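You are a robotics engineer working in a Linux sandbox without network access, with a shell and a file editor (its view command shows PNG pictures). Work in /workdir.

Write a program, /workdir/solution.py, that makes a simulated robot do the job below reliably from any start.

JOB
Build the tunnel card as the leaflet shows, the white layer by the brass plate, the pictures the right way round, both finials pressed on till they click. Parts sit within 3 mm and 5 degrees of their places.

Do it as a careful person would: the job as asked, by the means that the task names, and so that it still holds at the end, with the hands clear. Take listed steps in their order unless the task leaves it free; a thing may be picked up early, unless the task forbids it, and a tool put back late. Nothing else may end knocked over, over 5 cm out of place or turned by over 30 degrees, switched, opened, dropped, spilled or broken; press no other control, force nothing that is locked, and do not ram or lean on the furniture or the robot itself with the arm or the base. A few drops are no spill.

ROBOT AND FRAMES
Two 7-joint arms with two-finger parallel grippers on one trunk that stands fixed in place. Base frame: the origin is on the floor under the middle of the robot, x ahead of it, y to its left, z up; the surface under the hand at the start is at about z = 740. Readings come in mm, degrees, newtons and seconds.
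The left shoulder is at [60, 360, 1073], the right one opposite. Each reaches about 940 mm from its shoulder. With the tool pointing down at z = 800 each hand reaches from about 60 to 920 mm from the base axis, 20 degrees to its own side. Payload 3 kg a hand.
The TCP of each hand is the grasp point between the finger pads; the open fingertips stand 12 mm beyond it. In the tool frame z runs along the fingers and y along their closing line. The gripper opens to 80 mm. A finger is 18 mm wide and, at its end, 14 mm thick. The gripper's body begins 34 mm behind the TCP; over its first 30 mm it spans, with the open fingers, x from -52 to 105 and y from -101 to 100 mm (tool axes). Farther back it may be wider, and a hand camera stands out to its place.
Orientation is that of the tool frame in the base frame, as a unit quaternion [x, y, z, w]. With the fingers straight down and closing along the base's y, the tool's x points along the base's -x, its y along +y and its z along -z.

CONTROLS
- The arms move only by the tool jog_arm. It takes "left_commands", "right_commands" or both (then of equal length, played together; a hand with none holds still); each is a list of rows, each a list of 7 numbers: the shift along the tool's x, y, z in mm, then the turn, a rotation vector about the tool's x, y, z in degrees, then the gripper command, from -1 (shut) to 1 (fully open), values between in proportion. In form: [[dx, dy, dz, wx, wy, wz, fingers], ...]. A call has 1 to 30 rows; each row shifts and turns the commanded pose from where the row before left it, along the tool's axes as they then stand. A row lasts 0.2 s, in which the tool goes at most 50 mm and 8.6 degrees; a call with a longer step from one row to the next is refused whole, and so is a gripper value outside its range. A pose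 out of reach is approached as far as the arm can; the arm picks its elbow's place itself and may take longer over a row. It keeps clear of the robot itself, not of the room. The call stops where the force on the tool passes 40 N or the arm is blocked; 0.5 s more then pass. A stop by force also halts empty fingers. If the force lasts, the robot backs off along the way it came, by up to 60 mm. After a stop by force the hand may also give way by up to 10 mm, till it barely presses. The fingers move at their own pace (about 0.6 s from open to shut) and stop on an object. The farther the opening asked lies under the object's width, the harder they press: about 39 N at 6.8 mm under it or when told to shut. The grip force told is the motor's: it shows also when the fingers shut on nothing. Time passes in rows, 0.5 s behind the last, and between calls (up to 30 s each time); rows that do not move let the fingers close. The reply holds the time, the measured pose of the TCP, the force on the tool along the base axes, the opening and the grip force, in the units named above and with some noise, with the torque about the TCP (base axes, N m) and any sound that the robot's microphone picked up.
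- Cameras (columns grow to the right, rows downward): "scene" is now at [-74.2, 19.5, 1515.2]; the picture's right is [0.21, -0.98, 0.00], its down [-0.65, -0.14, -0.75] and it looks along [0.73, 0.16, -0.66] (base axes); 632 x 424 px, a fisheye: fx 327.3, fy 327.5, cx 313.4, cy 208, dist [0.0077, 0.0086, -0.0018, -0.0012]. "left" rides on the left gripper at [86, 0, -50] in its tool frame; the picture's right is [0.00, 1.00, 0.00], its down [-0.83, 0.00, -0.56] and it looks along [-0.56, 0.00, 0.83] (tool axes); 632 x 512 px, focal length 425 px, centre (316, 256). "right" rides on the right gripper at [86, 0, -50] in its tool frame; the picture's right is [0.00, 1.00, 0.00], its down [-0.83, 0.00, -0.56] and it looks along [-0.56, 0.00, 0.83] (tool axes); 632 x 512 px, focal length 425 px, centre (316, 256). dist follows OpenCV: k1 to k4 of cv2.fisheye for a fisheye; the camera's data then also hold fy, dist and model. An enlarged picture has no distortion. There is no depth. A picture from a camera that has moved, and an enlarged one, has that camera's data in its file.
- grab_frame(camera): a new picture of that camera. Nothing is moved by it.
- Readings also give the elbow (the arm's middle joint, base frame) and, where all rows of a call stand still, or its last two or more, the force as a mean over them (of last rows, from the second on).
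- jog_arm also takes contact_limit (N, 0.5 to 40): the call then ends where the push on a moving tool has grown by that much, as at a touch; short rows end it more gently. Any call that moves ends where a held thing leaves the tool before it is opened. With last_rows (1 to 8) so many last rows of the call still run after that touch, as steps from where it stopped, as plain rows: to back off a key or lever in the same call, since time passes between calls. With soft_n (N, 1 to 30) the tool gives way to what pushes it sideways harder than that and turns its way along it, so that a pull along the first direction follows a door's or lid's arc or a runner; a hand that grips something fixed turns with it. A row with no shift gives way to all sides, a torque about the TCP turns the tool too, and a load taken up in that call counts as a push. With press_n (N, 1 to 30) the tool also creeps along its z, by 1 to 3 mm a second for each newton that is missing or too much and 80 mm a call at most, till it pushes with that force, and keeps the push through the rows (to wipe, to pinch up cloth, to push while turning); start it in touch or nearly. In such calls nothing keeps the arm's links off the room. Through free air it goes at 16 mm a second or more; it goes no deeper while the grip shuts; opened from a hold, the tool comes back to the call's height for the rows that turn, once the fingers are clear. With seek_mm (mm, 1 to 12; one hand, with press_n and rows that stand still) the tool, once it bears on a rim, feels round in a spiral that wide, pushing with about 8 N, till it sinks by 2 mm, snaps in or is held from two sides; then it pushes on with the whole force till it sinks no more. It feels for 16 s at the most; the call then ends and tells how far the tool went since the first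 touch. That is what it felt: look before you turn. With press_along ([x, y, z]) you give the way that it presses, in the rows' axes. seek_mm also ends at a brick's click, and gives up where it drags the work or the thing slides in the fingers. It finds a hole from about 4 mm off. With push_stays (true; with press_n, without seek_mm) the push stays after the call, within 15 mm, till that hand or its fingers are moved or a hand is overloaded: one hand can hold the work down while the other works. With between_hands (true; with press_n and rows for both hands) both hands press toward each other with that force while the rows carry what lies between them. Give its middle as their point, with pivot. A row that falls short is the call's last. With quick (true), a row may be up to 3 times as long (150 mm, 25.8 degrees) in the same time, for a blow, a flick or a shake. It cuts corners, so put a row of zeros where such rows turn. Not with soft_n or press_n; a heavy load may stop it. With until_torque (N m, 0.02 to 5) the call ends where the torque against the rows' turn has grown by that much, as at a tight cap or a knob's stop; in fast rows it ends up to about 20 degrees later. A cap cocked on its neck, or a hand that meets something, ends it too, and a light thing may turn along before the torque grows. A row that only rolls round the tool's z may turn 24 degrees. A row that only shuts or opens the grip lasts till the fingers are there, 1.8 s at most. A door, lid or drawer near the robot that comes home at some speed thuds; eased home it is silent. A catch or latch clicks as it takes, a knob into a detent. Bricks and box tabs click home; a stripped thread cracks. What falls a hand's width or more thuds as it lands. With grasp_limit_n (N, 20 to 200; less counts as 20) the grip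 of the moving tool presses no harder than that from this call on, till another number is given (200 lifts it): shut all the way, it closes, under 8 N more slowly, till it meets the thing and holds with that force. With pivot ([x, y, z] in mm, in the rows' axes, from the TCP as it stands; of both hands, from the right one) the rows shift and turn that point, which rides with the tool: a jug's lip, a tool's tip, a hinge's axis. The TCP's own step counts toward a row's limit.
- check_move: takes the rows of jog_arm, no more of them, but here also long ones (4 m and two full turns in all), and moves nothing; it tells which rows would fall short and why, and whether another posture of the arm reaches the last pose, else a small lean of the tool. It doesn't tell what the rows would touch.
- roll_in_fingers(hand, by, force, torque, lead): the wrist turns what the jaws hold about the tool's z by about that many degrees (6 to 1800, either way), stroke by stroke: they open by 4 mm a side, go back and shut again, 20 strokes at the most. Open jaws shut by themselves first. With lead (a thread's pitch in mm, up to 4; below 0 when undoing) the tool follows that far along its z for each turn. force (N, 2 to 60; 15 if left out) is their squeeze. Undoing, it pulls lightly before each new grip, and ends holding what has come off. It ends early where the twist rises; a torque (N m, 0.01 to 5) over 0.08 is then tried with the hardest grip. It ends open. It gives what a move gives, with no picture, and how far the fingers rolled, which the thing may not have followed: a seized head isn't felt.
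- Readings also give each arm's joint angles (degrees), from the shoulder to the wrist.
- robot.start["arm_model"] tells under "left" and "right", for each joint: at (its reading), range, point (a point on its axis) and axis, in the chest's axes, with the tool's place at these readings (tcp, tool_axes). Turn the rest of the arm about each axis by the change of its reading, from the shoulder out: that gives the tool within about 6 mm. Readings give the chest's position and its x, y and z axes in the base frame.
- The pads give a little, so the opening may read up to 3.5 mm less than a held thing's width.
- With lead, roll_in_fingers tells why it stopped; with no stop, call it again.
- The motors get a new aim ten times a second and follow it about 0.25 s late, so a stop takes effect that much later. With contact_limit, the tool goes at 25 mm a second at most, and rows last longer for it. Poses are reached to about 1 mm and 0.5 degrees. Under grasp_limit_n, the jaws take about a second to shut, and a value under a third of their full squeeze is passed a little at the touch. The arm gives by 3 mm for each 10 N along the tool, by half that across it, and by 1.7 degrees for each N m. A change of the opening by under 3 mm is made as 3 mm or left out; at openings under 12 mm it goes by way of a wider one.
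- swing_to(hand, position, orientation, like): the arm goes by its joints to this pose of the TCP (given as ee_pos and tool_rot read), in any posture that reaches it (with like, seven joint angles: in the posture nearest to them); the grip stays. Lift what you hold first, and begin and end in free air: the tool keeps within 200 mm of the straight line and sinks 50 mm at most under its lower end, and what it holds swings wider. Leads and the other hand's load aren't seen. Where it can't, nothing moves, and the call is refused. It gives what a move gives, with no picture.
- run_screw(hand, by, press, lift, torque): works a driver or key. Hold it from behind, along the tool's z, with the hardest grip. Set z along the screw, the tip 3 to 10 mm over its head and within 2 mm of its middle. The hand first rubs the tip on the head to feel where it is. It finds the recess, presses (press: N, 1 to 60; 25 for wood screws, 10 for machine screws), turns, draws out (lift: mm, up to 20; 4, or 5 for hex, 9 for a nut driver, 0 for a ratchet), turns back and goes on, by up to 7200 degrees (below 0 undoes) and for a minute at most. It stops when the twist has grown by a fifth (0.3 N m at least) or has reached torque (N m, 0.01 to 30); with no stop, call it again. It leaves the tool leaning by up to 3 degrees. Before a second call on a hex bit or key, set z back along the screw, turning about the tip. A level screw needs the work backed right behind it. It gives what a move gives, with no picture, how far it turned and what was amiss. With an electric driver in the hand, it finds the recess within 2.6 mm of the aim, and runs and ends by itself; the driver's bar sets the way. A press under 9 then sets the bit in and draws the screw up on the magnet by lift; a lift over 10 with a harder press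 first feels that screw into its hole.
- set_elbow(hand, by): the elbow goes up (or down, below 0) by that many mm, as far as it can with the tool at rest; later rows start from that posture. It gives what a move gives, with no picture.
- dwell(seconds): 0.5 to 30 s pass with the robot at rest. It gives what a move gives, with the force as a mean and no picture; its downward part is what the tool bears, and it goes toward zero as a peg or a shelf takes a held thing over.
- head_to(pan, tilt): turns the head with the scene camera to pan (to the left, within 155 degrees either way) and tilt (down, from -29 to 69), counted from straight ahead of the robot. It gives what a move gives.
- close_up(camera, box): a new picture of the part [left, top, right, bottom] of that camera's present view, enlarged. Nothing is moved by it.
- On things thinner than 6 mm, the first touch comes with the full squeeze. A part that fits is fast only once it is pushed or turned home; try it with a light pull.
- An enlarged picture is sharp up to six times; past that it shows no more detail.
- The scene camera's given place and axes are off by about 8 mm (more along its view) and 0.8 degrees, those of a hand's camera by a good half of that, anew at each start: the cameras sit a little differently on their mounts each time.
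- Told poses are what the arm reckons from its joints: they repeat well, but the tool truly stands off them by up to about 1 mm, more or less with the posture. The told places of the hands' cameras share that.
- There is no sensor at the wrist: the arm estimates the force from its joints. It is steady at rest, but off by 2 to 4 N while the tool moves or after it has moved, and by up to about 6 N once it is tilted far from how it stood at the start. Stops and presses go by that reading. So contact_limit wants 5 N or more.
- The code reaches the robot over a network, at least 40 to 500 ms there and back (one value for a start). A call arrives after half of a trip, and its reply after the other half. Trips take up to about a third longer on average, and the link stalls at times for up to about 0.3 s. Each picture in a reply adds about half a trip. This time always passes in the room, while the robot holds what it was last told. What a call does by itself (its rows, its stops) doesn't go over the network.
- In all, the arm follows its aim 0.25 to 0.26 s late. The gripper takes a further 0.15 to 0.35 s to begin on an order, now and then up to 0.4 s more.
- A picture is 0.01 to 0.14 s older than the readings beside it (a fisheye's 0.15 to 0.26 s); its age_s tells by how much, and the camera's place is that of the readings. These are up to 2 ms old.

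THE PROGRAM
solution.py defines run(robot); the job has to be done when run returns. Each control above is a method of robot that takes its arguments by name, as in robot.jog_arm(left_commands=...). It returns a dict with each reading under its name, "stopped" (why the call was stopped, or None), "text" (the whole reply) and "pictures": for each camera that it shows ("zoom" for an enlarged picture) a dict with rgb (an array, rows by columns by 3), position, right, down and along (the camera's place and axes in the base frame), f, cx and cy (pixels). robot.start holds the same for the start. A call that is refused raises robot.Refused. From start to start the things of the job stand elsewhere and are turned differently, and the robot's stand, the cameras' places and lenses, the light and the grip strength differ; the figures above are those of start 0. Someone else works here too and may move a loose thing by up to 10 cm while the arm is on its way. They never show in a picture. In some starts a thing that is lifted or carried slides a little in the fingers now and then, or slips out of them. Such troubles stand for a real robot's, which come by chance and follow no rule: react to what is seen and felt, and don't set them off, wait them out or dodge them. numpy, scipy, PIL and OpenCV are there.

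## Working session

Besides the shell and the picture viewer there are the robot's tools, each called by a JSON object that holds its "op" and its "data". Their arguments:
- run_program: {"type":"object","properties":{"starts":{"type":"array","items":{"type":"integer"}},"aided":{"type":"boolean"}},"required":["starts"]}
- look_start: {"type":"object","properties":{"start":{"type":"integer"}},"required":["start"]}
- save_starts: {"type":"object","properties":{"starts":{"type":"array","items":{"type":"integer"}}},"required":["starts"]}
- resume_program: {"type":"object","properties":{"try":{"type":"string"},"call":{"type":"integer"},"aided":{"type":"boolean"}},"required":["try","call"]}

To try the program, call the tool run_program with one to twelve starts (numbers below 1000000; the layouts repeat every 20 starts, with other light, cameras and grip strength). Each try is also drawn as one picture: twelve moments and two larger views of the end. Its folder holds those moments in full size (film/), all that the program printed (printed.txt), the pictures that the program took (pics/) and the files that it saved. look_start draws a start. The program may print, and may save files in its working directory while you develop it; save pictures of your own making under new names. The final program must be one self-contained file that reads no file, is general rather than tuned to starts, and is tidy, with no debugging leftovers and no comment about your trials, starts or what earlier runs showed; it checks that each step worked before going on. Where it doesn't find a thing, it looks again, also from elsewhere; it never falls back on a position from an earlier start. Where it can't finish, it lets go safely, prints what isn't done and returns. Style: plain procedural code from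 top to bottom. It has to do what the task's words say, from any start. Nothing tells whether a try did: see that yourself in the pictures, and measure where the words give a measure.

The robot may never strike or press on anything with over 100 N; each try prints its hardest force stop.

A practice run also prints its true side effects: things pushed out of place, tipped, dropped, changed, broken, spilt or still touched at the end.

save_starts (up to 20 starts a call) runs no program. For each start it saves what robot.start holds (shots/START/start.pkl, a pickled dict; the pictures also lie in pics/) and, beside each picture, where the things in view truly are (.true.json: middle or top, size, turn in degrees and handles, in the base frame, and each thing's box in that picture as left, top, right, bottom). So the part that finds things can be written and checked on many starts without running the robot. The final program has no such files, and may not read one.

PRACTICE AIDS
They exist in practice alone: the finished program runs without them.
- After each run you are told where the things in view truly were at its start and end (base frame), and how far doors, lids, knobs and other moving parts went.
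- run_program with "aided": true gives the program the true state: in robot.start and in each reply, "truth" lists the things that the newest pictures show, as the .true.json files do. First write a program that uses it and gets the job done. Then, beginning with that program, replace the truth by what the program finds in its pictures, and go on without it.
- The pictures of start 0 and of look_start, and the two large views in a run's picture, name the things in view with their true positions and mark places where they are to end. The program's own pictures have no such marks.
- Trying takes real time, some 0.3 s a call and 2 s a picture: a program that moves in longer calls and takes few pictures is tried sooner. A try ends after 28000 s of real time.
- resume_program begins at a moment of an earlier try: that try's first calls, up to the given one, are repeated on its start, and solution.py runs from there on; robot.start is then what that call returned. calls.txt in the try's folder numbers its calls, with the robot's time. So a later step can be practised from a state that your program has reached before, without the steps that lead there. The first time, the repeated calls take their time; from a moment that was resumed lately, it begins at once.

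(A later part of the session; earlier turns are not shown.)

```bash
cd /workdir && sed -n 1,420p solution.py
```

```text
"""Builds the tunnel card: two sides, six layers, the top bar and two finials on the plinth.

Lengths are in mm and angles in degrees. A pose is a 4 x 4 matrix in the base frame.
Each part is found by its colour and outline, and measured by fitting its edges to pictures.
"""
import collections
import contextlib
import functools
import itertools
import math
import types

import cv2
import numpy as np
from numpy.linalg import inv, norm
from scipy.ndimage import gaussian_filter1d, maximum_filter1d
from scipy.optimize import least_squares
from scipy.spatial.transform import Rotation

TABLE = 740.0
CLEAR = TABLE + 150  # whatever travels stays above this height
SIGN = {'left': 1, 'right': -1}
OTHER = {'left': 'right', 'right': 'left'}
S = types.SimpleNamespace()  # all that is known of the robot and the parts


class Setback(Exception):
    """A step went wrong; the part has to be looked for and taken anew."""


# ---------------------------------------------------------------- poses

def frame(place=(0, 0, 0), turn=(0, 0, 0)):
    pose = np.eye(4)
    pose[:3, :3] = Rotation.from_rotvec(turn, degrees=True).as_matrix()
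    pose[:3, 3] = place
    return pose


def twist(six):
    return frame(six[:3], six[3:])


def untwist(pose):
    return np.r_[pose[:3, 3], Rotation.from_matrix(pose[:3, :3]).as_rotvec(degrees=True)]


def apply(pose, points):
    return np.asarray(points, float) @ pose[:3, :3].T + pose[:3, 3]


def raised(pose, by):
    return frame((0, 0, by)) @ pose


def down(place, yaw=0, pitch=0):
    """A tool pose with the fingers down; a positive pitch lowers the camera's side."""
    return frame(place, (0, 0, yaw)) @ frame(turn=(0, 180 - pitch, 0))


def heading(vector):
    return math.degrees(math.atan2(vector[1], vector[0]))


def tilt(pose):
    return math.degrees(math.acos(np.clip(pose[2, 2], -1, 1)))


def slant(pose):
    """How far a tool points off straight down."""
    return 180 - tilt(pose)


def wrap(angle):
    return (angle + 180) % 360 - 180


# ---------------------------------------------------------------- shapes
# A shape has straight edges, boxes (x0, x1, y0, y1, z0, z1) that fill it, and round posts
# (x, y, outline of (radius, z) from the top down). Each part's origin is the middle of its top.

def shape(edges, boxes, posts=()):
    return {'edges': np.array(edges, float).reshape(-1, 2, 3), 'boxes': np.array(boxes, float), 'posts': list(posts)}


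def loop(points):
    return [(points[i - 1], points[i]) for i in range(len(points))]


def circle(u, v, radius, n):
    return [(u + radius * math.cos(a), v + radius * math.sin(a)) for a in np.arange(n) * 2 * math.pi / n]


def rectangle(x0, x1, y0, y1, z):
    return loop([(x0, y0, z), (x1, y0, z), (x1, y1, z), (x0, y1, z)])


def box_edges(x0, x1, y0, y1, z0, z1):
    uprights = [((x, y, z0), (x, y, z1)) for x in (x0, x1) for y in (y0, y1)]
    return rectangle(x0, x1, y0, y1, z0) + rectangle(x0, x1, y0, y1, z1) + uprights


def prism(near, far):
    return loop(near) + loop(far) + list(zip(near, far))


def plinth_shape():
    body = (-73, 73, -52, 52, -18, 0)
    slots = rectangle(56.7, 66.7, -30.3, 30.3, 0) + rectangle(-66.7, -56.7, -30.3, 30.3, 0)
    return shape(box_edges(*body) + slots, [body])


def side_shape():
    """The grooves open toward +x."""
    wall, tenon = (-5.5, 0.6, -46, 46, -88, 0), (-4.7, 4.7, -30, 30, -97.5, -88)
    edges, boxes = box_edges(*wall) + box_edges(*tenon), [wall, tenon]
    for rib in range(-42, 43, 14):
        y0, y1 = max(rib - 5.3, -46), min(rib + 5.3, 46)
        t0, t1 = max(rib - 3.1, -46), min(rib + 3.1, 46)
        boxes.append((0.6, 5.5, y0, y1, -88, -3.7))
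        edges += [((5.5, t0, 0), (5.5, t1, 0)), ((5.5, y0, -88), (5.5, y1, -88))]
        for y, t in ((y0, t0), (y1, t1)):
            edges += [((0.6, t, 0), (5.5, t, 0)), ((5.5, t, 0), (5.5, y, -3.7)), ((5.5, y, -3.7), (5.5, y, -88))]
    pin = (-2.5, 0, [(1.5, 14), (2.5, 12), (2.5, 0)])
    return shape(edges, boxes + [(-4.2, -0.8, -1.7, 1.7, 0, 12)], [pin])


def layer_shape(skyline):
    """Seen from the front (-y), x runs to the right; the skyline is the window's lower rim."""
    rims = [[(-60, 0), (-60, -81), (-57, -84), (57, -84), (60, -81), (60, 0)]]
    boxes = [(-60, 60, -1.5, 1.5, -81, 0)]
    if skyline:
        rims.append([(50, -12.7), (-50, -12.7)] + skyline)
        boxes = [(-60, 60, -1.5, 1.5, -13, 0), (-60, -50, -1.5, 1.5, -81, 0), (50, 60, -1.5, 1.5, -81, 0)]
        boxes += [(a[0], b[0], -1.5, 1.5, -81, min(a[1], b[1])) for a, b in zip(skyline, skyline[1:])]
    edges = []
    for rim in rims:
        edges += prism([(x, -1.5, z) for x, z in rim], [(x, 1.5, z) for x, z in rim])
    for figure, y in itertools.product(() if skyline else (SUN, CLOUD), (-1.5, 1.5)):
        edges += loop([(x, y, z) for x, z in figure])
    return shape(edges, boxes + [(-57, 57, -1.5, 1.5, -84, -81)])


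def bar_shape():
    half = [(-73, -44), (-55, -44), (-55, -10), (55, -10), (55, -44), (73, -44)]
    rim = half + [(-x, -y) for x, y in half]
    edges = prism([(x, y, 0) for x, y in rim], [(x, y, -6) for x, y in rim])
    for x, z in itertools.product((-64, 64), (0, -6)):
        edges += loop([(*point, z) for point in circle(x, 0, 3.3, 10)])
    return shape(edges, [(-73, 73, -10, 10, -6, 0), (-73, -55, -44, 44, -6, 0), (55, 73, -44, 44, -6, 0)])


def hand_boxes(width):
    """The fingers, the gripper's body, the camera and the wrist, in the tool frame."""
    w = width / 2
    return np.array([(-10.5, 10.5, w, w + 14, -8, 13), (-10.5, 10.5, -w - 14, -w, -8, 13),
                     (-12, 12, w, w + 26, -34, -8), (-12, 12, -w - 26, -w, -34, -8),
                     (-24, 24, -102, 102, -110, -34), (-52, -24, -16, 16, -75, -34), (60, 100, -22, 22, -90, -46),
                     (-45, 45, -45, 45, -250, -110)])


def corners(boxes):
    return np.array([c for b in boxes for c in itertools.product(b[0:2], b[2:4], b[4:6])])


SKYLINES = {  # in the order of building, from the back groove to the front one
    'yellow layer': [],
    'purple layer': [(-50, -49.4), (8, -49.4), (18, -40.6), (28, -38.4), (31, -19.5), (35, -15.5), (39, -19.5),
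                     (42, -38.4), (50, -37.4)],
    'red layer': [(-50, -58.6), (-42, -58.6), (-40, -48.4), (-22, -17.4), (-8, -47.4), (-6, -58.6), (50, -58.6)],
    'blue layer': [(-50, -63.4), (-36, -56.4), (-31, -64.4), (-12, -57.4), (-7, -65.4), (14, -55.4), (19, -64.4),
                   (40, -54.4), (50, -62.4)],
    'green layer': [(-50, -53.3), (-44, -68.3), (-39, -59.3), (-33, -70.3), (20, -72.3), (32, -68.3), (37, -57.3),
                    (42, -67.3), (50, -46.5)],
    'white layer': [(-50, -74), (50, -74)],
}
SUN = circle(-2.4, -34.2, 15, 16)
CLOUD = [(-45.7, -22.2), (-28.4, -17.7), (-15.5, -22.3), (-17, -26.6), (-29.1, -22.2), (-45, -25.4)]
FINIAL = shape(loop([(*point, -15) for point in circle(0, 0, 3.75, 10)]), [(-5.6, 5.6, -5.6, 5.6, -15, -1.5)],
               [(0, 0, [(6.6, -1.5), (8.05, -4.2), (8.05, -15)])])
SHAPES = {'plinth': plinth_shape(), 'first side': side_shape(), 'second side': side_shape(),
          **{name: layer_shape(skyline) for name, skyline in SKYLINES.items()},
          'top bar': bar_shape(), 'first finial': FINIAL, 'second finial': FINIAL}
# Where each part belongs, in the plinth's frame; the brass plate is on the plinth's -y face.
PLACES = {'plinth': frame(), 'first side': frame((-61.6, 0, 88)), 'second side': frame((61.6, 0, 88), (0, 0, 180)),
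          **{name: frame((0, 35 - 14 * i, 84)) for i, name in enumerate(SKYLINES)},
          'top bar': frame((0, 0, 94)), 'first finial': frame((-64, 0, 109)), 'second finial': frame((64, 0, 109))}

STANDS_ON = {'plinth': 2, 'side': 11, 'layer': 9, 'bar': 17.5, 'finial': 5}  # a laid-out part's foot over the table
HOLDERS = {  # the boxes of the stand or rest that lie round a laid-out part, in its frame
    'layer': np.array([(-68, 68, -21, 21, -93, -84), (-54, -42, -9, 9, -84, -70), (42, 54, -9, 9, -84, -70)]),
    'side': np.array([(-13, 13, -52, 52, -100, -88)]),
    'bar': np.array([(-84, 84, -47, 203, -23, -14), (-73, -55, -40, 40, -14, -6), (55, 73, -40, 40, -14, -6)])}


def kind(name):
    return name.split()[-1]


def centre(name):
    return (extent(name).min(0) + extent(name).max(0)) / 2


def apart(name, a, b):
    """How far the part's centre lies apart in two poses."""
    return norm(apply(a, centre(name)) - apply(b, centre(name)))


def skin(name, n, inside=False):
    """Points strewn over the part's faces, or through it."""
    rng, boxes = np.random.default_rng(0), SHAPES[name]['boxes']
    size = boxes[:, 1::2] - boxes[:, 0::2]
    which = rng.choice(len(boxes), n, p=size.prod(1) / size.prod(1).sum())
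    along = rng.uniform(0.15, 0.85, (n, 3))
    if not inside:
        along[np.arange(n), rng.integers(3, size=n)] = rng.integers(2, size=n)
    return boxes[which, 0::2] + size[which] * along


def halo(name, n):
    """Points just beside a flat part, in its plane."""
    boxes, size = SHAPES[name]['boxes'], np.ptp(extent(name), axis=0)
    points = centre(name) + np.random.default_rng(0).uniform(-0.5, 0.5, (20 * n, 3)) * (size + 24) * (size > size.min())
    gap = norm(np.maximum(0, np.maximum(boxes[:, 0::2] - points[:, None], points[:, None] - boxes[:, 1::2])), axis=2).min(1)
    return points[abs(gap - size.min() / 2 - 5) < 2][:n]


def extent(name):
    return corners(SHAPES[name]['boxes'])


def outline(names):
    return np.vstack([apply(S.pose[name], extent(name)) for name in names])


def solids(skip=()):
    """The poses and boxes of all parts whose place is known."""
    return [(pose, SHAPES[name]['boxes']) for name, pose in S.pose.items() if name not in skip]


def within(points, solids, margin):
    """Which of the points lie within the margin of the solids."""
    hit = np.zeros(len(points), bool)
    for place, boxes in solids:
        low, high, p = boxes[:, 0::2] - margin, boxes[:, 1::2] + margin, apply(inv(place), points)
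        near = ((p > low.min(0)) & (p < high.max(0))).all(1)
        hit[near] |= ((p[near, None] > low) & (p[near, None] < high)).all(2).any(1)
    return hit


# ---------------------------------------------------------------- the arms

WRIST = (0, 0, -207)  # in the tool frame


def tool(hand):
    pose = frame(S.reply[hand + '_ee_pos'])
    pose[:3, :3] = Rotation.from_quat(S.reply[hand + '_tool_rot']).as_matrix()
    return pose


def width(hand):
    return S.reply[hand + '_width']


def shoulder(hand):
    return np.add(S.robot.start['chest position'], S.robot.start['arm_model'][hand]['point'][0])


def arm_state(hand, pose):
    """The reach that the arm has to spare at this tool pose, the angle of its last joint, and how its wrist is wrung."""
    x, y, z = apply(inv(pose), shoulder(hand))
    spare = 719 - math.hypot(math.hypot(x, y) - 88, z + 207)
    elbow = apply(inv(pose), (shoulder(hand) + apply(pose, WRIST)) / 2 + (0, 0, 75 + 0.7 * spare))
    wrung = abs(wrap(heading(elbow) - heading((x, y)))) + max(0, 110 - norm(elbow[:2]))
    return spare, wrap(SIGN[hand] * heading(elbow) + 45) - 45, wrung


def strain(hand, pose):
    """0 for an easy tool pose; it grows toward the trunk, the end of the arm's reach and that of the wrist's range."""
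    spare, roll, wrung = arm_state(hand, pose)
    cramped = max(0, 250 - norm(apply(pose, WRIST)[:2])) + max(0, spare - 430) + max(0, wrung - 60)
    return max(0, 30 - spare) ** 2 / 60 + 100 * (spare < 3) + max(0, abs(roll + 45) - 150) / 5 + cramped / 4


def jog(hand, rows, **options):
    """Plays the rows; returns why they stopped short, or None."""
    for i in range(0, len(rows), 30):
        commands = [[*map(float, row), S.grip[hand]] for row in rows[i:i + 30]]
        S.reply = S.robot.jog_arm(**{hand + '_commands': commands}, **options)
        S.clicked |= 'snap' in S.reply['text']
        if S.held[hand]:
            S.pose[S.held[hand]] = tool(hand) @ S.hold[hand]
        if S.reply['stopped']:
            return S.reply['stopped']
    return None


def follow(hand, poses, step=40, **options):
    """Moves the tool through the poses in straight lines."""
    rows, now = [], tool(hand)
    for pose in poses:
        d = untwist(inv(now) @ pose)
        n = math.ceil(max(norm(d[:3]) / step, norm(d[3:]) / 8))
        rows += [np.r_[Rotation.from_rotvec(-d[3:] * i / n, degrees=True).apply(d[:3]), d[3:]] / n for i in range(n)]
        now = pose
    return jog(hand, rows + [np.zeros(6)], **options)


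def move(hand, poses, step=40, **options):
    """Like follow, for a way that ought to be free."""
    why = follow(hand, poses, step, **options)
    if why:
        raise Setback(f'the {hand} arm stopped: {why}')


def feel_toward(hand, goal, step):
    """Goes slowly toward the goal till the hand touches something; returns how far it stopped short."""
    follow(hand, [goal], step, contact_limit=8)
    return norm(goal[:3, 3] - tool(hand)[:3, 3])


def fingers(hand, opening):
    S.grip[hand] = opening / 40 - 1
    jog(hand, np.zeros((4, 6)))


def above_all(hand, pose):
    """The pose, raised till the hand and its load clear everything on the table."""
    points = corners(hand_boxes(width(hand)))
    if S.held[hand]:
        points = np.vstack([points, apply(S.hold[hand], extent(S.held[hand]))])
    return raised(pose, max(0, CLEAR - apply(pose, points)[:, 2].min()))


def cross_over(hand, goal):
    """Goes up, across and down to the goal, turning the way round that the wrist allows."""
    S.parked[hand], start = False, tool(hand)
    turn = Rotation.from_matrix(goal[:3, :3] @ start[:3, :3].T)
    spin = wrap(2 * heading(turn.as_quat()[[3, 2]]))
    lean = (Rotation.from_euler('z', -spin, degrees=True) * turn).as_rotvec(degrees=True)
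    if abs(spin) > 25:
        wanted = SIGN[hand] * (arm_state(hand, goal)[1] - S.reply[hand + '_joint angles'][6])
        spin += 360 * round((wanted - spin) / 360)
    shift = goal[:3, 3] - start[:3, 3]
    n = math.ceil(max(norm(shift) / 36, math.hypot(spin, norm(lean)) / 7.5, 1))
    poses = []
    for s in np.linspace(0, 1, n + 1):
        pose = frame(turn=(0, 0, spin * s)) @ frame(turn=lean * s) @ start
        pose[:3, 3] = start[:3, 3] + shift * s
        poses.append(above_all(hand, pose))
    move(hand, poses + [goal])


def park(hand):
    """Takes the hand out to its own side and gives the arm its plain posture back."""
    if S.parked[hand]:
        return
    home = down((520, SIGN[hand] * 500, TABLE + 300))
    cross_over(hand, home)
    for _ in range(6):
        if abs(S.reply[hand + '_joint angles'][2]) > 25:
            with contextlib.suppress(S.robot.Refused):
                S.reply = S.robot.swing_to(hand=hand, position=home[:3, 3].tolist(), orientation=[0, 1, 0, 0],
                                           like=[-17, -5, 0, 130, 0, 55, -17])
    S.parked[hand] = True


def travel(hand, goal):
    """Goes to the goal with the other hand out of the way; tells whether it got there.

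    An arm that is contorted, or falls short, starts anew from its plain posture.
    """
    park(OTHER[hand])
    joints = S.reply[hand + '_joint angles']
    for anew in (abs(joints[0]) > 85 or abs(joints[2]) > 75, True):
        if anew:
            park(hand)
        cross_over(hand, goal)
        if norm(untwist(inv(goal) @ tool(hand))) < 5:
            return True
    return False


def arm_gap(hand, pose):
    """How far the arm would, at this tool pose, be from the other arm as that now stands."""
    def links(pose, elbow):
        wrist = apply(pose, WRIST)
        return np.vstack([np.linspace(pose[:3, 3], wrist, 3), np.linspace(wrist, elbow, 4)])
    own = links(pose, (shoulder(hand) + pose[:3, 3]) / 2 + (-100, 0, 300))
    return norm(own[:, None] - links(tool(OTHER[hand]), S.reply[OTHER[hand] + '_elbow']), axis=2).min()


@functools.cache
def hand_points(opening):
    """Points that fill the hand."""
    axes = [[np.linspace(b[i], b[i + 1], 2 + int((b[i + 1] - b[i]) / (7 if b[5] > -100 else 15))) for i in (0, 2, 4)]
            for b in hand_boxes(opening)]
    return np.vstack([np.stack(np.meshgrid(*a), -1).reshape(-1, 3) for a in axes])


def clash(pose, opening, solids, margin=3):
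    """How much of the hand would, at this tool pose, lie under the table or within the margin of the solids."""
    points = apply(pose, hand_points(opening))
    return int((within(points, solids, margin) | (points[:, 2] < TABLE - 2)).sum())


# ---------------------------------------------------------------- pictures and edge fits

MOUNT = frame((86, 0, -50), (0, -34.2, 0)) @ frame(turn=(0, 0, 90))  # a hand's camera in the tool frame


def eye_pose(target, distance, yaw, elevation):
    """The tool pose whose camera faces the target, looking along that yaw and so steeply down."""
    pose = down((0, 0, 0), yaw, 55.8 - elevation)
    eye = pose @ MOUNT
    pose[:3, 3] = target - distance * eye[:3, 2] - eye[:3, 3]
    return pose
```

{"op": "run_program", "data": {"starts": [400,401,402,403,404,405,406,407,408,417]}}

```text
start 400: the program ran to its end; ended at 785 s after 405 calls; force stops 0; side effects: none; picture: runs/034_start400/film.png
truly, at the start (base frame, mm): tunnel card plinth middle [680.0, 22.0, 750.0], turned -28.0 degrees; yellow sky layer middle [668.0, 206.0, 791.0], turned -88.0 degrees; purple cliff layer middle [794.0, 212.0, 791.0], turned -88.0 degrees; red boat layer middle [584.0, 203.0, 791.0], turned -88.0 degrees; blue wave layer middle [710.0, 208.0, 791.0], turned -88.0 degrees; green dune layer middle [628.0, 205.0, 791.0], turned -88.0 degrees; white window layer middle [750.0, 210.0, 791.0], turned -88.0 degrees; grooved side middle [821.0, -132.0, 806.0], turned -81.0 degrees; grooved side middle [833.0, -211.0, 806.0], turned -81.0 degrees; top bar middle [683.0, -194.0, 760.0], turned -81.0 degrees; blue finial middle [736.0, -162.0, 756.0], turned -81.0 degrees; blue finial middle [766.0, -191.0, 756.0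], turned 79.0 degrees; frame rest middle [760.0, -182.0, 750.0], turned -81.0 degrees; number five card middle [658.0, -353.0, 762.0], turned -90.0 degrees; number eight card middle [744.0, -353.0, 762.0], turned -90.0 degrees; wish tag middle [812.0, -364.0, 758.0], turned -90.0 degrees
truly, at the end (base frame, mm): tunnel card plinth middle [680.0, 23.0, 750.0], turned -28.0 degrees; yellow sky layer middle [696.0, 55.0, 802.0], turned -28.0 degrees; purple cliff layer middle [689.0, 43.0, 802.0], turned -28.0 degrees; red boat layer middle [683.0, 30.0, 802.0], turned -28.0 degrees; blue wave layer middle [676.0, 18.0, 802.0], turned -28.0 degrees; green dune layer middle [670.0, 5.0, 802.0], turned -28.0 degrees; white window layer middle [663.0, -7.0, 802.0], turned -28.0 degrees; grooved side middle [626.0, 52.0, 805.0], turned -28.0 degrees; grooved side middle [735.0, -5.0, 805.0], turned 152.0 degrees; top bar middle [679.0, 24.0, 851.0], turned -27.0 degrees; blue finial middle [737.0, -6.0, 862.0], turned -106.0 degrees; blue finial middle [623.0, 53.0, 862.0], turned 61.0 degrees; number nine card middle [658.0, -465.0, 762.0], turned -90.0 degrees; number five card middle [658.0, -353.0, 762.0], turned -90.0 degrees; number three card middle [744.0, -465.0, 762.0], turned -90.0 degrees; card rest middle [750.0, -409.0, 748.0], turned -90.0 degrees
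Setback: the first finial is not where it was
The card is built.

start 401: the program ran to its end; ended at 630 s after 334 calls; force stops 0; side effects: none; picture: runs/034_start401/film.png
truly, at the start (base frame, mm): tunnel card plinth middle [678.0, -40.0, 750.0], turned 36.0 degrees; yellow sky layer middle [694.0, 157.0, 791.0], turned -85.0 degrees; purple cliff layer middle [819.0, 167.0, 791.0], turned -85.0 degrees; red boat layer middle [610.0, 150.0, 791.0], turned -85.0 degrees; blue wave layer middle [735.0, 160.0, 791.0], turned -85.0 degrees; green dune layer middle [653.0, 153.0, 791.0], turned -85.0 degrees; white window layer middle [775.0, 163.0, 791.0], turned -85.0 degrees; grooved side middle [818.0, -194.0, 806.0], turned -90.0 degrees; grooved side middle [818.0, -274.0, 806.0], turned -90.0 degrees; top bar middle [672.0, -234.0, 760.0], turned -90.0 degrees; blue finial middle [730.0, -210.0, 756.0], turned -90.0 degrees; blue finial middle [743.0, -328.0, 747.0], turned 47.0 degrees; frame rest middle [750.0, -234.0, 750.0], turned -90.0 degrees; number five card middle [658.0, -403.0, 762.0], turned -90.0 degrees; layer stand middle [714.0, 158.0, 751.0], turned -85.0 degrees; number eight card middle [744.0, -403.0, 762.0], turned -90.0 degrees
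truly, at the end (base frame, mm): tunnel card plinth middle [678.0, -40.0, 750.0], turned 36.0 degrees; yellow sky layer middle [657.0, -12.0, 802.0], turned 36.0 degrees; purple cliff layer middle [665.0, -23.0, 802.0], turned 36.0 degrees; red boat layer middle [674.0, -34.0, 802.0], turned 36.0 degrees; blue wave layer middle [682.0, -46.0, 802.0], turned 36.0 degrees; green dune layer middle [690.0, -57.0, 802.0], turned 36.0 degrees; white window layer middle [698.0, -68.0, 802.0], turned 36.0 degrees; grooved side middle [628.0, -75.0, 805.0], turned 36.0 degrees; grooved side middle [728.0, -4.0, 805.0], turned -145.0 degrees; top bar middle [678.0, -39.0, 851.0], turned -144.0 degrees; blue finial middle [626.0, -77.0, 862.0], turned -55.0 degrees; blue finial middle [730.0, -2.0, 862.0], turned 81.0 degrees; number nine card middle [658.0, -515.0, 762.0], turned -90.0 degrees; number five card middle [658.0, -403.0, 762.0], turned -90.0 degrees; number three card middle [744.0, -515.0, 762.0], turned -90.0 degrees; number eight card middle [744.0, -403.0, 762.0], turned -90.0 degrees
The card is built.

start 402: the program ran to its end; ended at 802 s after 393 calls; force stops 0; side effects: none; picture: runs/034_start402/film.png
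truly, at the start (base frame, mm): tunnel card plinth middle [502.0, 30.0, 750.0], turned 84.0 degrees; yellow sky layer middle [539.0, 216.0, 791.0], turned -98.0 degrees; purple cliff layer middle [664.0, 199.0, 791.0], turned -98.0 degrees; red boat layer middle [456.0, 227.0, 791.0], turned -98.0 degrees; blue wave layer middle [581.0, 210.0, 791.0], turned -98.0 degrees; green dune layer middle [499.0, 222.0, 791.0], turned -98.0 degrees; white window layer middle [620.0, 205.0, 791.0], turned -98.0 degrees; grooved side middle [713.0, -147.0, 806.0], turned -89.0 degrees; grooved side middle [715.0, -227.0, 806.0], turned -89.0 degrees; top bar middle [568.0, -189.0, 760.0], turned -89.0 degrees; blue finial middle [602.0, -37.0, 747.0], turned -56.0 degrees; blue finial middle [626.0, -212.0, 756.0], turned -89.0 degrees; frame rest middle [646.0, -188.0, 750.0], turned -89.0 degrees; number five card middle [558.0, -353.0, 762.0], turned -90.0 degrees; layer stand middle [560.0, 213.0, 751.0], turned -98.0 degrees; number eight card middle [644.0, -353.0, 762.0], turned -90.0 degrees
truly, at the end (base frame, mm): tunnel card plinth middle [502.0, 30.0, 750.0], turned 84.0 degrees; yellow sky layer middle [466.0, 33.0, 802.0], turned 84.0 degrees; purple cliff layer middle [480.0, 32.0, 802.0], turned 84.0 degrees; red boat layer middle [494.0, 30.0, 802.0], turned 84.0 degrees; blue wave layer middle [508.0, 29.0, 802.0], turned 84.0 degrees; green dune layer middle [522.0, 27.0, 802.0], turned 84.0 degrees; white window layer middle [536.0, 26.0, 802.0], turned 84.0 degrees; grooved side middle [495.0, -32.0, 805.0], turned 84.0 degrees; grooved side middle [508.0, 91.0, 805.0], turned -96.0 degrees; top bar middle [501.0, 30.0, 851.0], turned -97.0 degrees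; blue finial middle [495.0, -34.0, 862.0], turned 24.0 degrees; blue finial middle [508.0, 94.0, 862.0], turned 12.0 degrees; number nine card middle [558.0, -465.0, 762.0], turned -90.0 degrees; number three card middle [644.0, -465.0, 762.0], turned -90.0 degrees; number five card middle [558.0, -353.0, 762.0], turned -90.0 degrees; card rest middle [650.0, -410.0, 748.0], turned -90.0 degrees
Setback: the first finial did not click
Setback: the second finial is not where it was
The card is built.

start 403: the program ran to its end; ended at 772 s after 347 calls; force stops 0; side effects: none; picture: runs/034_start403/film.png
truly, at the start (base frame, mm): tunnel card plinth middle [417.0, 45.0, 750.0], turned 177.0 degrees; yellow sky layer middle [578.0, 207.0, 791.0], turned -90.0 degrees; purple cliff layer middle [704.0, 207.0, 791.0], turned -90.0 degrees; red boat layer middle [494.0, 207.0, 791.0], turned -90.0 degrees; blue wave layer middle [620.0, 207.0, 791.0], turned -90.0 degrees; green dune layer middle [537.0, 207.0, 791.0], turned -90.0 degrees; white window layer middle [659.0, 207.0, 791.0], turned -90.0 degrees; grooved side middle [654.0, -125.0, 806.0], turned -96.0 degrees; grooved side middle [646.0, -205.0, 806.0], turned -96.0 degrees; top bar middle [505.0, -150.0, 760.0], turned -96.0 degrees; blue finial middle [584.0, -149.0, 756.0], turned -114.0 degrees; blue finial middle [606.0, -280.0, 747.0], turned -14.0 degrees; frame rest middle [583.0, -158.0, 750.0], turned -96.0 degrees; layer stand middle [599.0, 207.0, 751.0], turned -90.0 degrees; tunnel card leaflet middle [864.0, -48.0, 873.0], turned -96.0 degrees; number five card middle [558.0, -353.0, 762.0], turned -90.0 degrees
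truly, at the end (base frame, mm): tunnel card plinth middle [416.0, 46.0, 750.0], turned 177.0 degrees; yellow sky layer middle [414.0, 10.0, 802.0], turned 177.0 degrees; purple cliff layer middle [415.0, 24.0, 802.0], turned 177.0 degrees; red boat layer middle [416.0, 38.0, 802.0], turned 177.0 degrees; blue wave layer middle [417.0, 52.0, 802.0], turned 177.0 degrees; green dune layer middle [418.0, 66.0, 802.0], turned 177.0 degrees; white window layer middle [418.0, 80.0, 802.0], turned 177.0 degrees; grooved side middle [478.0, 42.0, 805.0], turned 177.0 degrees; grooved side middle [355.0, 49.0, 805.0], turned -3.0 degrees; top bar middle [416.0, 46.0, 851.0], turned -3.0 degrees; blue finial middle [352.0, 49.0, 862.0], turned 125.0 degrees; blue finial middle [480.0, 42.0, 862.0], turned 163.0 degrees; number nine card middle [558.0, -465.0, 762.0], turned -90.0 degrees; number three card middle [644.0, -465.0, 762.0], turned -90.0 degrees; number five card middle [558.0, -353.0, 762.0], turned -90.0 degrees; card rest middle [650.0, -409.0, 748.0], turned -90.0 degrees
The card is built.

start 404: the program ran to its end; ended at 666 s after 351 calls; force stops 0; side effects: none; picture: runs/034_start404/film.png
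truly, at the start (base frame, mm): tunnel card plinth middle [621.0, 69.0, 750.0], turned 137.0 degrees; yellow sky layer middle [570.0, 274.0, 791.0], turned -85.0 degrees; purple cliff layer middle [696.0, 284.0, 791.0], turned -85.0 degrees; red boat layer middle [486.0, 267.0, 791.0], turned -85.0 degrees; blue wave layer middle [612.0, 277.0, 791.0], turned -85.0 degrees; green dune layer middle [530.0, 271.0, 791.0], turned -85.0 degrees; white window layer middle [652.0, 281.0, 791.0], turned -85.0 degrees; grooved side middle [652.0, -99.0, 806.0], turned -91.0 degrees; grooved side middle [651.0, -179.0, 806.0], turned -91.0 degrees; top bar middle [505.0, -137.0, 760.0], turned -91.0 degrees; blue finial middle [564.0, -114.0, 756.0], turned -91.0 degrees; blue finial middle [580.0, -171.0, 756.0], turned -89.0 degrees; frame rest middle [583.0, -138.0, 750.0], turned -91.0 degrees; layer stand middle [591.0, 276.0, 751.0], turned -85.0 degrees; number five card middle [558.0, -303.0, 762.0], turned -90.0 degrees; number eight card middle [644.0, -303.0, 762.0], turned -90.0 degrees
truly, at the end (base frame, mm): tunnel card plinth middle [622.0, 70.0, 750.0], turned 136.0 degrees; yellow sky layer middle [598.0, 44.0, 802.0], turned 137.0 degrees; purple cliff layer middle [607.0, 54.0, 802.0], turned 137.0 degrees; red boat layer middle [617.0, 64.0, 802.0], turned 137.0 degrees; blue wave layer middle [627.0, 74.0, 802.0], turned 136.0 degrees; green dune layer middle [636.0, 85.0, 802.0], turned 137.0 degrees; white window layer middle [646.0, 95.0, 802.0], turned 137.0 degrees; grooved side middle [666.0, 27.0, 805.0], turned 137.0 degrees; grooved side middle [577.0, 112.0, 805.0], turned -43.0 degrees; top bar middle [621.0, 70.0, 851.0], turned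 137.0 degrees; blue finial middle [668.0, 25.0, 862.0], turned 136.0 degrees; blue finial middle [575.0, 114.0, 862.0], turned 48.0 degrees; number nine card middle [558.0, -415.0, 762.0], turned -90.0 degrees; number three card middle [644.0, -415.0, 762.0], turned -90.0 degrees; number five card middle [558.0, -303.0, 762.0], turned -90.0 degrees; card rest middle [650.0, -360.0, 748.0], turned -90.0 degrees
The card is built.

start 405: the program ran to its end; ended at 1090 s after 450 calls; force stops 0; side effects: none; picture: runs/034_start405/film.png
truly, at the start (base frame, mm): tunnel card plinth middle [432.0, 29.0, 750.0], turned -91.0 degrees; yellow sky layer middle [621.0, 209.0, 791.0], turned -103.0 degrees; purple cliff layer middle [744.0, 181.0, 791.0], turned -103.0 degrees; red boat layer middle [540.0, 228.0, 791.0], turned -103.0 degrees; blue wave layer middle [662.0, 200.0, 791.0], turned -103.0 degrees; green dune layer middle [582.0, 218.0, 791.0], turned -103.0 degrees; white window layer middle [701.0, 191.0, 791.0], turned -103.0 degrees; grooved side middle [698.0, -163.0, 806.0], turned -92.0 degrees; grooved side middle [695.0, -243.0, 806.0], turned -92.0 degrees; top bar middle [551.0, -197.0, 760.0], turned -92.0 degrees; blue finial middle [610.0, -176.0, 756.0], turned -92.0 degrees; blue finial middle [630.0, -268.0, 756.0], turned -176.0 degrees; frame rest middle [629.0, -200.0, 750.0], turned -92.0 degrees; number five card middle [558.0, -353.0, 762.0], turned -90.0 degrees; number eight card middle [644.0, -353.0, 762.0], turned -90.0 degrees; layer stand middle [642.0, 204.0, 751.0], turned -103.0 degrees
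truly, at the end (base frame, mm): tunnel card plinth middle [432.0, 29.0, 750.0], turned -90.0 degrees; yellow sky layer middle [468.0, 29.0, 802.0], turned -91.0 degrees; purple cliff layer middle [454.0, 29.0, 802.0], turned -90.0 degrees; red boat layer middle [439.0, 29.0, 802.0], turned -90.0 degrees; blue wave layer middle [425.0, 30.0, 802.0], turned -91.0 degrees; green dune layer middle [411.0, 30.0, 802.0], turned -90.0 degrees; white window layer middle [397.0, 30.0, 802.0], turned -90.0 degrees; grooved side middle [433.0, 90.0, 805.0], turned -90.0 degrees; grooved side middle [432.0, -32.0, 805.0], turned 90.0 degrees; top bar middle [432.0, 29.0, 851.0], turned -91.0 degrees; blue finial middle [432.0, -35.0, 862.0], turned 164.0 degrees; blue finial middle [433.0, 93.0, 862.0], turned 95.0 degrees; number nine card middle [558.0, -465.0, 762.0], turned -90.0 degrees; number three card middle [644.0, -465.0, 762.0], turned -90.0 degrees; number five card middle [558.0, -353.0, 762.0], turned -90.0 degrees; card rest middle [650.0, -410.0, 748.0], turned -90.0 degrees
Setback: the left arm stopped: stopped in row 8 (left hand): the held thing left the tool; the commanded pose is now the measured one
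Setback: the second finial is not where it was
The card is built.

start 406: the program ran to its end; ended at 666 s after 340 calls; force stops 0; side effects: none; picture: runs/034_start406/film.png
truly, at the start (base frame, mm): tunnel card plinth middle [441.0, -138.0, 750.0], turned -74.0 degrees; yellow sky layer middle [557.0, 131.0, 791.0], turned -86.0 degrees; purple cliff layer middle [682.0, 139.0, 791.0], turned -86.0 degrees; red boat layer middle [473.0, 125.0, 791.0], turned -86.0 degrees; blue wave layer middle [599.0, 134.0, 791.0], turned -86.0 degrees; green dune layer middle [516.0, 128.0, 791.0], turned -86.0 degrees; white window layer middle [638.0, 136.0, 791.0], turned -86.0 degrees; grooved side middle [734.0, -210.0, 806.0], turned -93.0 degrees; grooved side middle [729.0, -290.0, 806.0], turned -93.0 degrees; top bar middle [586.0, -242.0, 760.0], turned -93.0 degrees; blue finial middle [663.0, -163.0, 756.0], turned -26.0 degrees; blue finial middle [655.0, -321.0, 756.0], turned 87.0 degrees; layer stand middle [578.0, 132.0, 751.0], turned -86.0 degrees; number five card middle [558.0, -403.0, 762.0], turned -90.0 degrees; number eight card middle [644.0, -403.0, 762.0], turned -90.0 degrees; frame rest middle [664.0, -247.0, 750.0], turned -93.0 degrees
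truly, at the end (base frame, mm): tunnel card plinth middle [442.0, -138.0, 750.0], turned -73.0 degrees; yellow sky layer middle [475.0, -127.0, 802.0], turned -73.0 degrees; purple cliff layer middle [462.0, -131.0, 802.0], turned -73.0 degrees; red boat layer middle [448.0, -135.0, 802.0], turned -73.0 degrees; blue wave layer middle [435.0, -139.0, 802.0], turned -73.0 degrees; green dune layer middle [422.0, -143.0, 802.0], turned -73.0 degrees; white window layer middle [408.0, -148.0, 802.0], turned -73.0 degrees; grooved side middle [424.0, -79.0, 805.0], turned -73.0 degrees; grooved side middle [461.0, -196.0, 805.0], turned 107.0 degrees; top bar middle [442.0, -137.0, 851.0], turned -73.0 degrees; blue finial middle [423.0, -77.0, 862.0], turned -98.0 degrees; blue finial middle [461.0, -199.0, 862.0], turned 14.0 degrees; number nine card middle [558.0, -515.0, 762.0], turned -90.0 degrees; number five card middle [558.0, -403.0, 762.0], turned -90.0 degrees; number three card middle [644.0, -515.0, 762.0], turned -90.0 degrees; number eight card middle [644.0, -403.0, 762.0], turned -90.0 degrees
The card is built.

start 407: the program ran to its end; ended at 1073 s after 509 calls; force stops 7, the hardest at 53 N; side effects: tc side1 is still touched; tc finial1 is still touched; picture: runs/034_start407/film.png
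truly, at the start (base frame, mm): tunnel card plinth middle [705.0, 11.0, 750.0], turned -165.0 degrees; yellow sky layer middle [646.0, 179.0, 791.0], turned -90.0 degrees; purple cliff layer middle [772.0, 180.0, 791.0], turned -90.0 degrees; red boat layer middle [562.0, 178.0, 791.0], turned -90.0 degrees; blue wave layer middle [688.0, 179.0, 791.0], turned -90.0 degrees; green dune layer middle [605.0, 179.0, 791.0], turned -90.0 degrees; white window layer middle [728.0, 179.0, 791.0], turned -90.0 degrees; grooved side middle [731.0, -151.0, 806.0], turned -80.0 degrees; grooved side middle [746.0, -230.0, 806.0], turned -80.0 degrees; top bar middle [595.0, -217.0, 760.0], turned -80.0 degrees; blue finial middle [647.0, -183.0, 756.0], turned -80.0 degrees; blue finial middle [676.0, -246.0, 756.0], turned 138.0 degrees; frame rest middle [671.0, -203.0, 750.0], turned -80.0 degrees; number five card middle [658.0, -403.0, 762.0], turned -90.0 degrees; layer stand middle [667.0, 179.0, 751.0], turned -90.0 degrees; number eight card middle [744.0, -403.0, 762.0], turned -90.0 degrees
truly, at the end (base frame, mm): tunnel card plinth middle [559.0, 1.0, 750.0], turned -127.0 degrees; yellow sky layer middle [685.0, 9.0, 741.0], turned -104.0 degrees; purple cliff layer middle [567.0, 0.0, 802.0], turned -114.0 degrees; red boat layer middle [557.0, 8.0, 802.0], turned -115.0 degrees; blue wave layer middle [546.0, 17.0, 802.0], turned -114.0 degrees; green dune layer middle [475.0, 76.0, 746.0], turned -133.0 degrees; white window layer middle [494.0, 98.0, 746.0], turned -135.0 degrees; grooved side middle [456.0, -194.0, 780.0], turned 111.0 degrees; grooved side middle [522.0, -48.0, 805.0], turned 53.0 degrees; top bar middle [432.0, -109.0, 782.0],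 turned -78.0 degrees; blue finial middle [647.0, -183.0, 756.0], turned -80.0 degrees; blue finial middle [420.0, -74.0, 792.0], turned 0.0 degrees; frame rest middle [671.0, -203.0, 750.0], turned -80.0 degrees; number nine card middle [658.0, -515.0, 762.0], turned -90.0 degrees; number five card middle [658.0, -403.0, 762.0], turned -90.0 degrees; layer stand middle [667.0, 179.0, 751.0], turned -90.0 degrees
Setback: the first finial went in askew
Setback: the right arm stopped: stopped in row 30 (right hand): the force on the tool passed its limit at 53 N (the readings are from after the stop); the commanded pose is now the measured one
Setback: the card was not found
Setback: the right arm stopped: stopped in row 18 (right hand): the force on the tool passed its limit at 40 N (the readings are from after the stop); the commanded pose is now the measured one
Setback: the right arm stopped: stopped in row 13 (right hand): the force on the tool passed its limit at 40 N (the readings are from after the stop); the commanded pose is now the measured one
Setback: the card does not look as it should
Setback: the first finial is not where it was
Setback: the left arm stopped: stopped in row 18 (left hand): the force on the tool passed its limit at 40 N (the readings are from after the stop); the commanded pose is now the measured one
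Setback: the left arm stopped: stopped in row 26 (left hand): the force on the tool passed its limit at 40 N (the readings are from after the stop); the commanded pose is now the measured one
Setback: the left arm stopped: stopped in row 8 (left hand): the force on the tool passed its limit at 40 N (the readings are from after the stop); the commanded pose is now the measured one
Setback: the left arm stopped: stopped in row 9 (left hand): the force on the tool passed its limit at 40 N (the readings are from after the stop); the commanded pose is now the measured one
Not done: first finial, second finial

start 408: the program ran to its end; ended at 732 s after 344 calls; force stops 0; side effects: none; picture: runs/034_start408/film.png
truly, at the start (base frame, mm): tunnel card plinth middle [673.0, 122.0, 750.0], turned -89.0 degrees; yellow sky layer middle [662.0, 303.0, 791.0], turned -84.0 degrees; purple cliff layer middle [788.0, 316.0, 791.0], turned -84.0 degrees; red boat layer middle [579.0, 294.0, 791.0], turned -84.0 degrees; blue wave layer middle [704.0, 308.0, 791.0], turned -84.0 degrees; green dune layer middle [622.0, 299.0, 791.0], turned -84.0 degrees; white window layer middle [743.0, 312.0, 791.0], turned -84.0 degrees; grooved side middle [744.0, -63.0, 806.0], turned -92.0 degrees; grooved side middle [741.0, -143.0, 806.0], turned -92.0 degrees; top bar middle [596.0, -98.0, 760.0], turned -92.0 degrees; blue finial middle [769.0, 84.0, 747.0], turned 94.0 degrees; layer stand middle [683.0, 305.0, 751.0], turned -84.0 degrees; number nine card middle [608.0, -365.0, 762.0], turned -90.0 degrees
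truly, at the end (base frame, mm): tunnel card plinth middle [673.0, 122.0, 750.0], turned -89.0 degrees; yellow sky layer middle [709.0, 124.0, 802.0], turned -89.0 degrees; purple cliff layer middle [694.0, 123.0, 802.0], turned -89.0 degrees; red boat layer middle [681.0, 123.0, 802.0], turned -89.0 degrees; blue wave layer middle [666.0, 123.0, 802.0], turned -89.0 degrees; green dune layer middle [652.0, 123.0, 802.0], turned -89.0 degrees; white window layer middle [639.0, 122.0, 802.0], turned -89.0 degrees; grooved side middle [672.0, 184.0, 805.0], turned -89.0 degrees; grooved side middle [675.0, 61.0, 805.0], turned 91.0 degrees; top bar middle [674.0, 122.0, 851.0], turned -89.0 degrees; blue finial middle [672.0, 186.0, 862.0], turned 5.0 degrees; blue finial middle [675.0, 58.0, 862.0], turned 179.0 degrees; number nine card middle [608.0, -365.0, 762.0], turned -90.0 degrees; number three card middle [694.0, -365.0, 762.0], turned -90.0 degrees; number five card middle [608.0, -253.0, 762.0], turned -90.0 degrees; layer stand middle [683.0, 305.0, 751.0], turned -84.0 degrees
The card is built.

start 417: the program ran to its end; ended at 680 s after 337 calls; force stops 0; side effects: none; picture: runs/034_start417/film.png
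truly, at the start (base frame, mm): tunnel card plinth middle [544.0, -1.0, 750.0], turned 170.0 degrees; yellow sky layer middle [578.0, 172.0, 791.0], turned -94.0 degrees; purple cliff layer middle [704.0, 162.0, 791.0], turned -94.0 degrees; red boat layer middle [494.0, 178.0, 791.0], turned -94.0 degrees; blue wave layer middle [620.0, 169.0, 791.0], turned -94.0 degrees; green dune layer middle [538.0, 175.0, 791.0], turned -94.0 degrees; white window layer middle [659.0, 166.0, 791.0], turned -94.0 degrees; grooved side middle [744.0, -136.0, 806.0], turned -84.0 degrees; grooved side middle [751.0, -216.0, 806.0], turned -84.0 degrees; top bar middle [602.0, -190.0, 760.0], turned -84.0 degrees; blue finial middle [668.0, -119.0, 756.0], turned 74.0 degrees; blue finial middle [669.0, -325.0, 747.0], turned -18.0 degrees; layer stand middle [599.0, 170.0, 751.0], turned -94.0 degrees; number five card middle [558.0, -403.0, 762.0], turned -90.0 degrees; frame rest middle [680.0, -182.0, 750.0], turned -84.0 degrees; number eight card middle [644.0, -403.0, 762.0], turned -90.0 degrees
truly, at the end (base frame, mm): tunnel card plinth middle [544.0, -1.0, 750.0], turned 170.0 degrees; yellow sky layer middle [538.0, -35.0, 802.0], turned 170.0 degrees; purple cliff layer middle [540.0, -22.0, 802.0], turned 170.0 degrees; red boat layer middle [543.0, -8.0, 802.0], turned 170.0 degrees; blue wave layer middle [545.0, 6.0, 802.0], turned 170.0 degrees; green dune layer middle [548.0, 20.0, 802.0], turned 170.0 degrees; white window layer middle [550.0, 33.0, 802.0], turned 170.0 degrees; grooved side middle [605.0, -12.0, 805.0], turned 170.0 degrees; grooved side middle [483.0, 10.0, 805.0], turned -10.0 degrees; top bar middle [544.0, -1.0, 851.0], turned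 171.0 degrees; blue finial middle [607.0, -12.0, 862.0], turned -117.0 degrees; blue finial middle [480.0, 10.0, 862.0], turned 153.0 degrees; number nine card middle [558.0, -515.0, 762.0], turned -90.0 degrees; number five card middle [558.0, -403.0, 762.0], turned -90.0 degrees; number three card middle [644.0, -515.0, 762.0], turned -90.0 degrees; number eight card middle [644.0, -403.0, 762.0], turned -90.0 degrees
The card is built.
```

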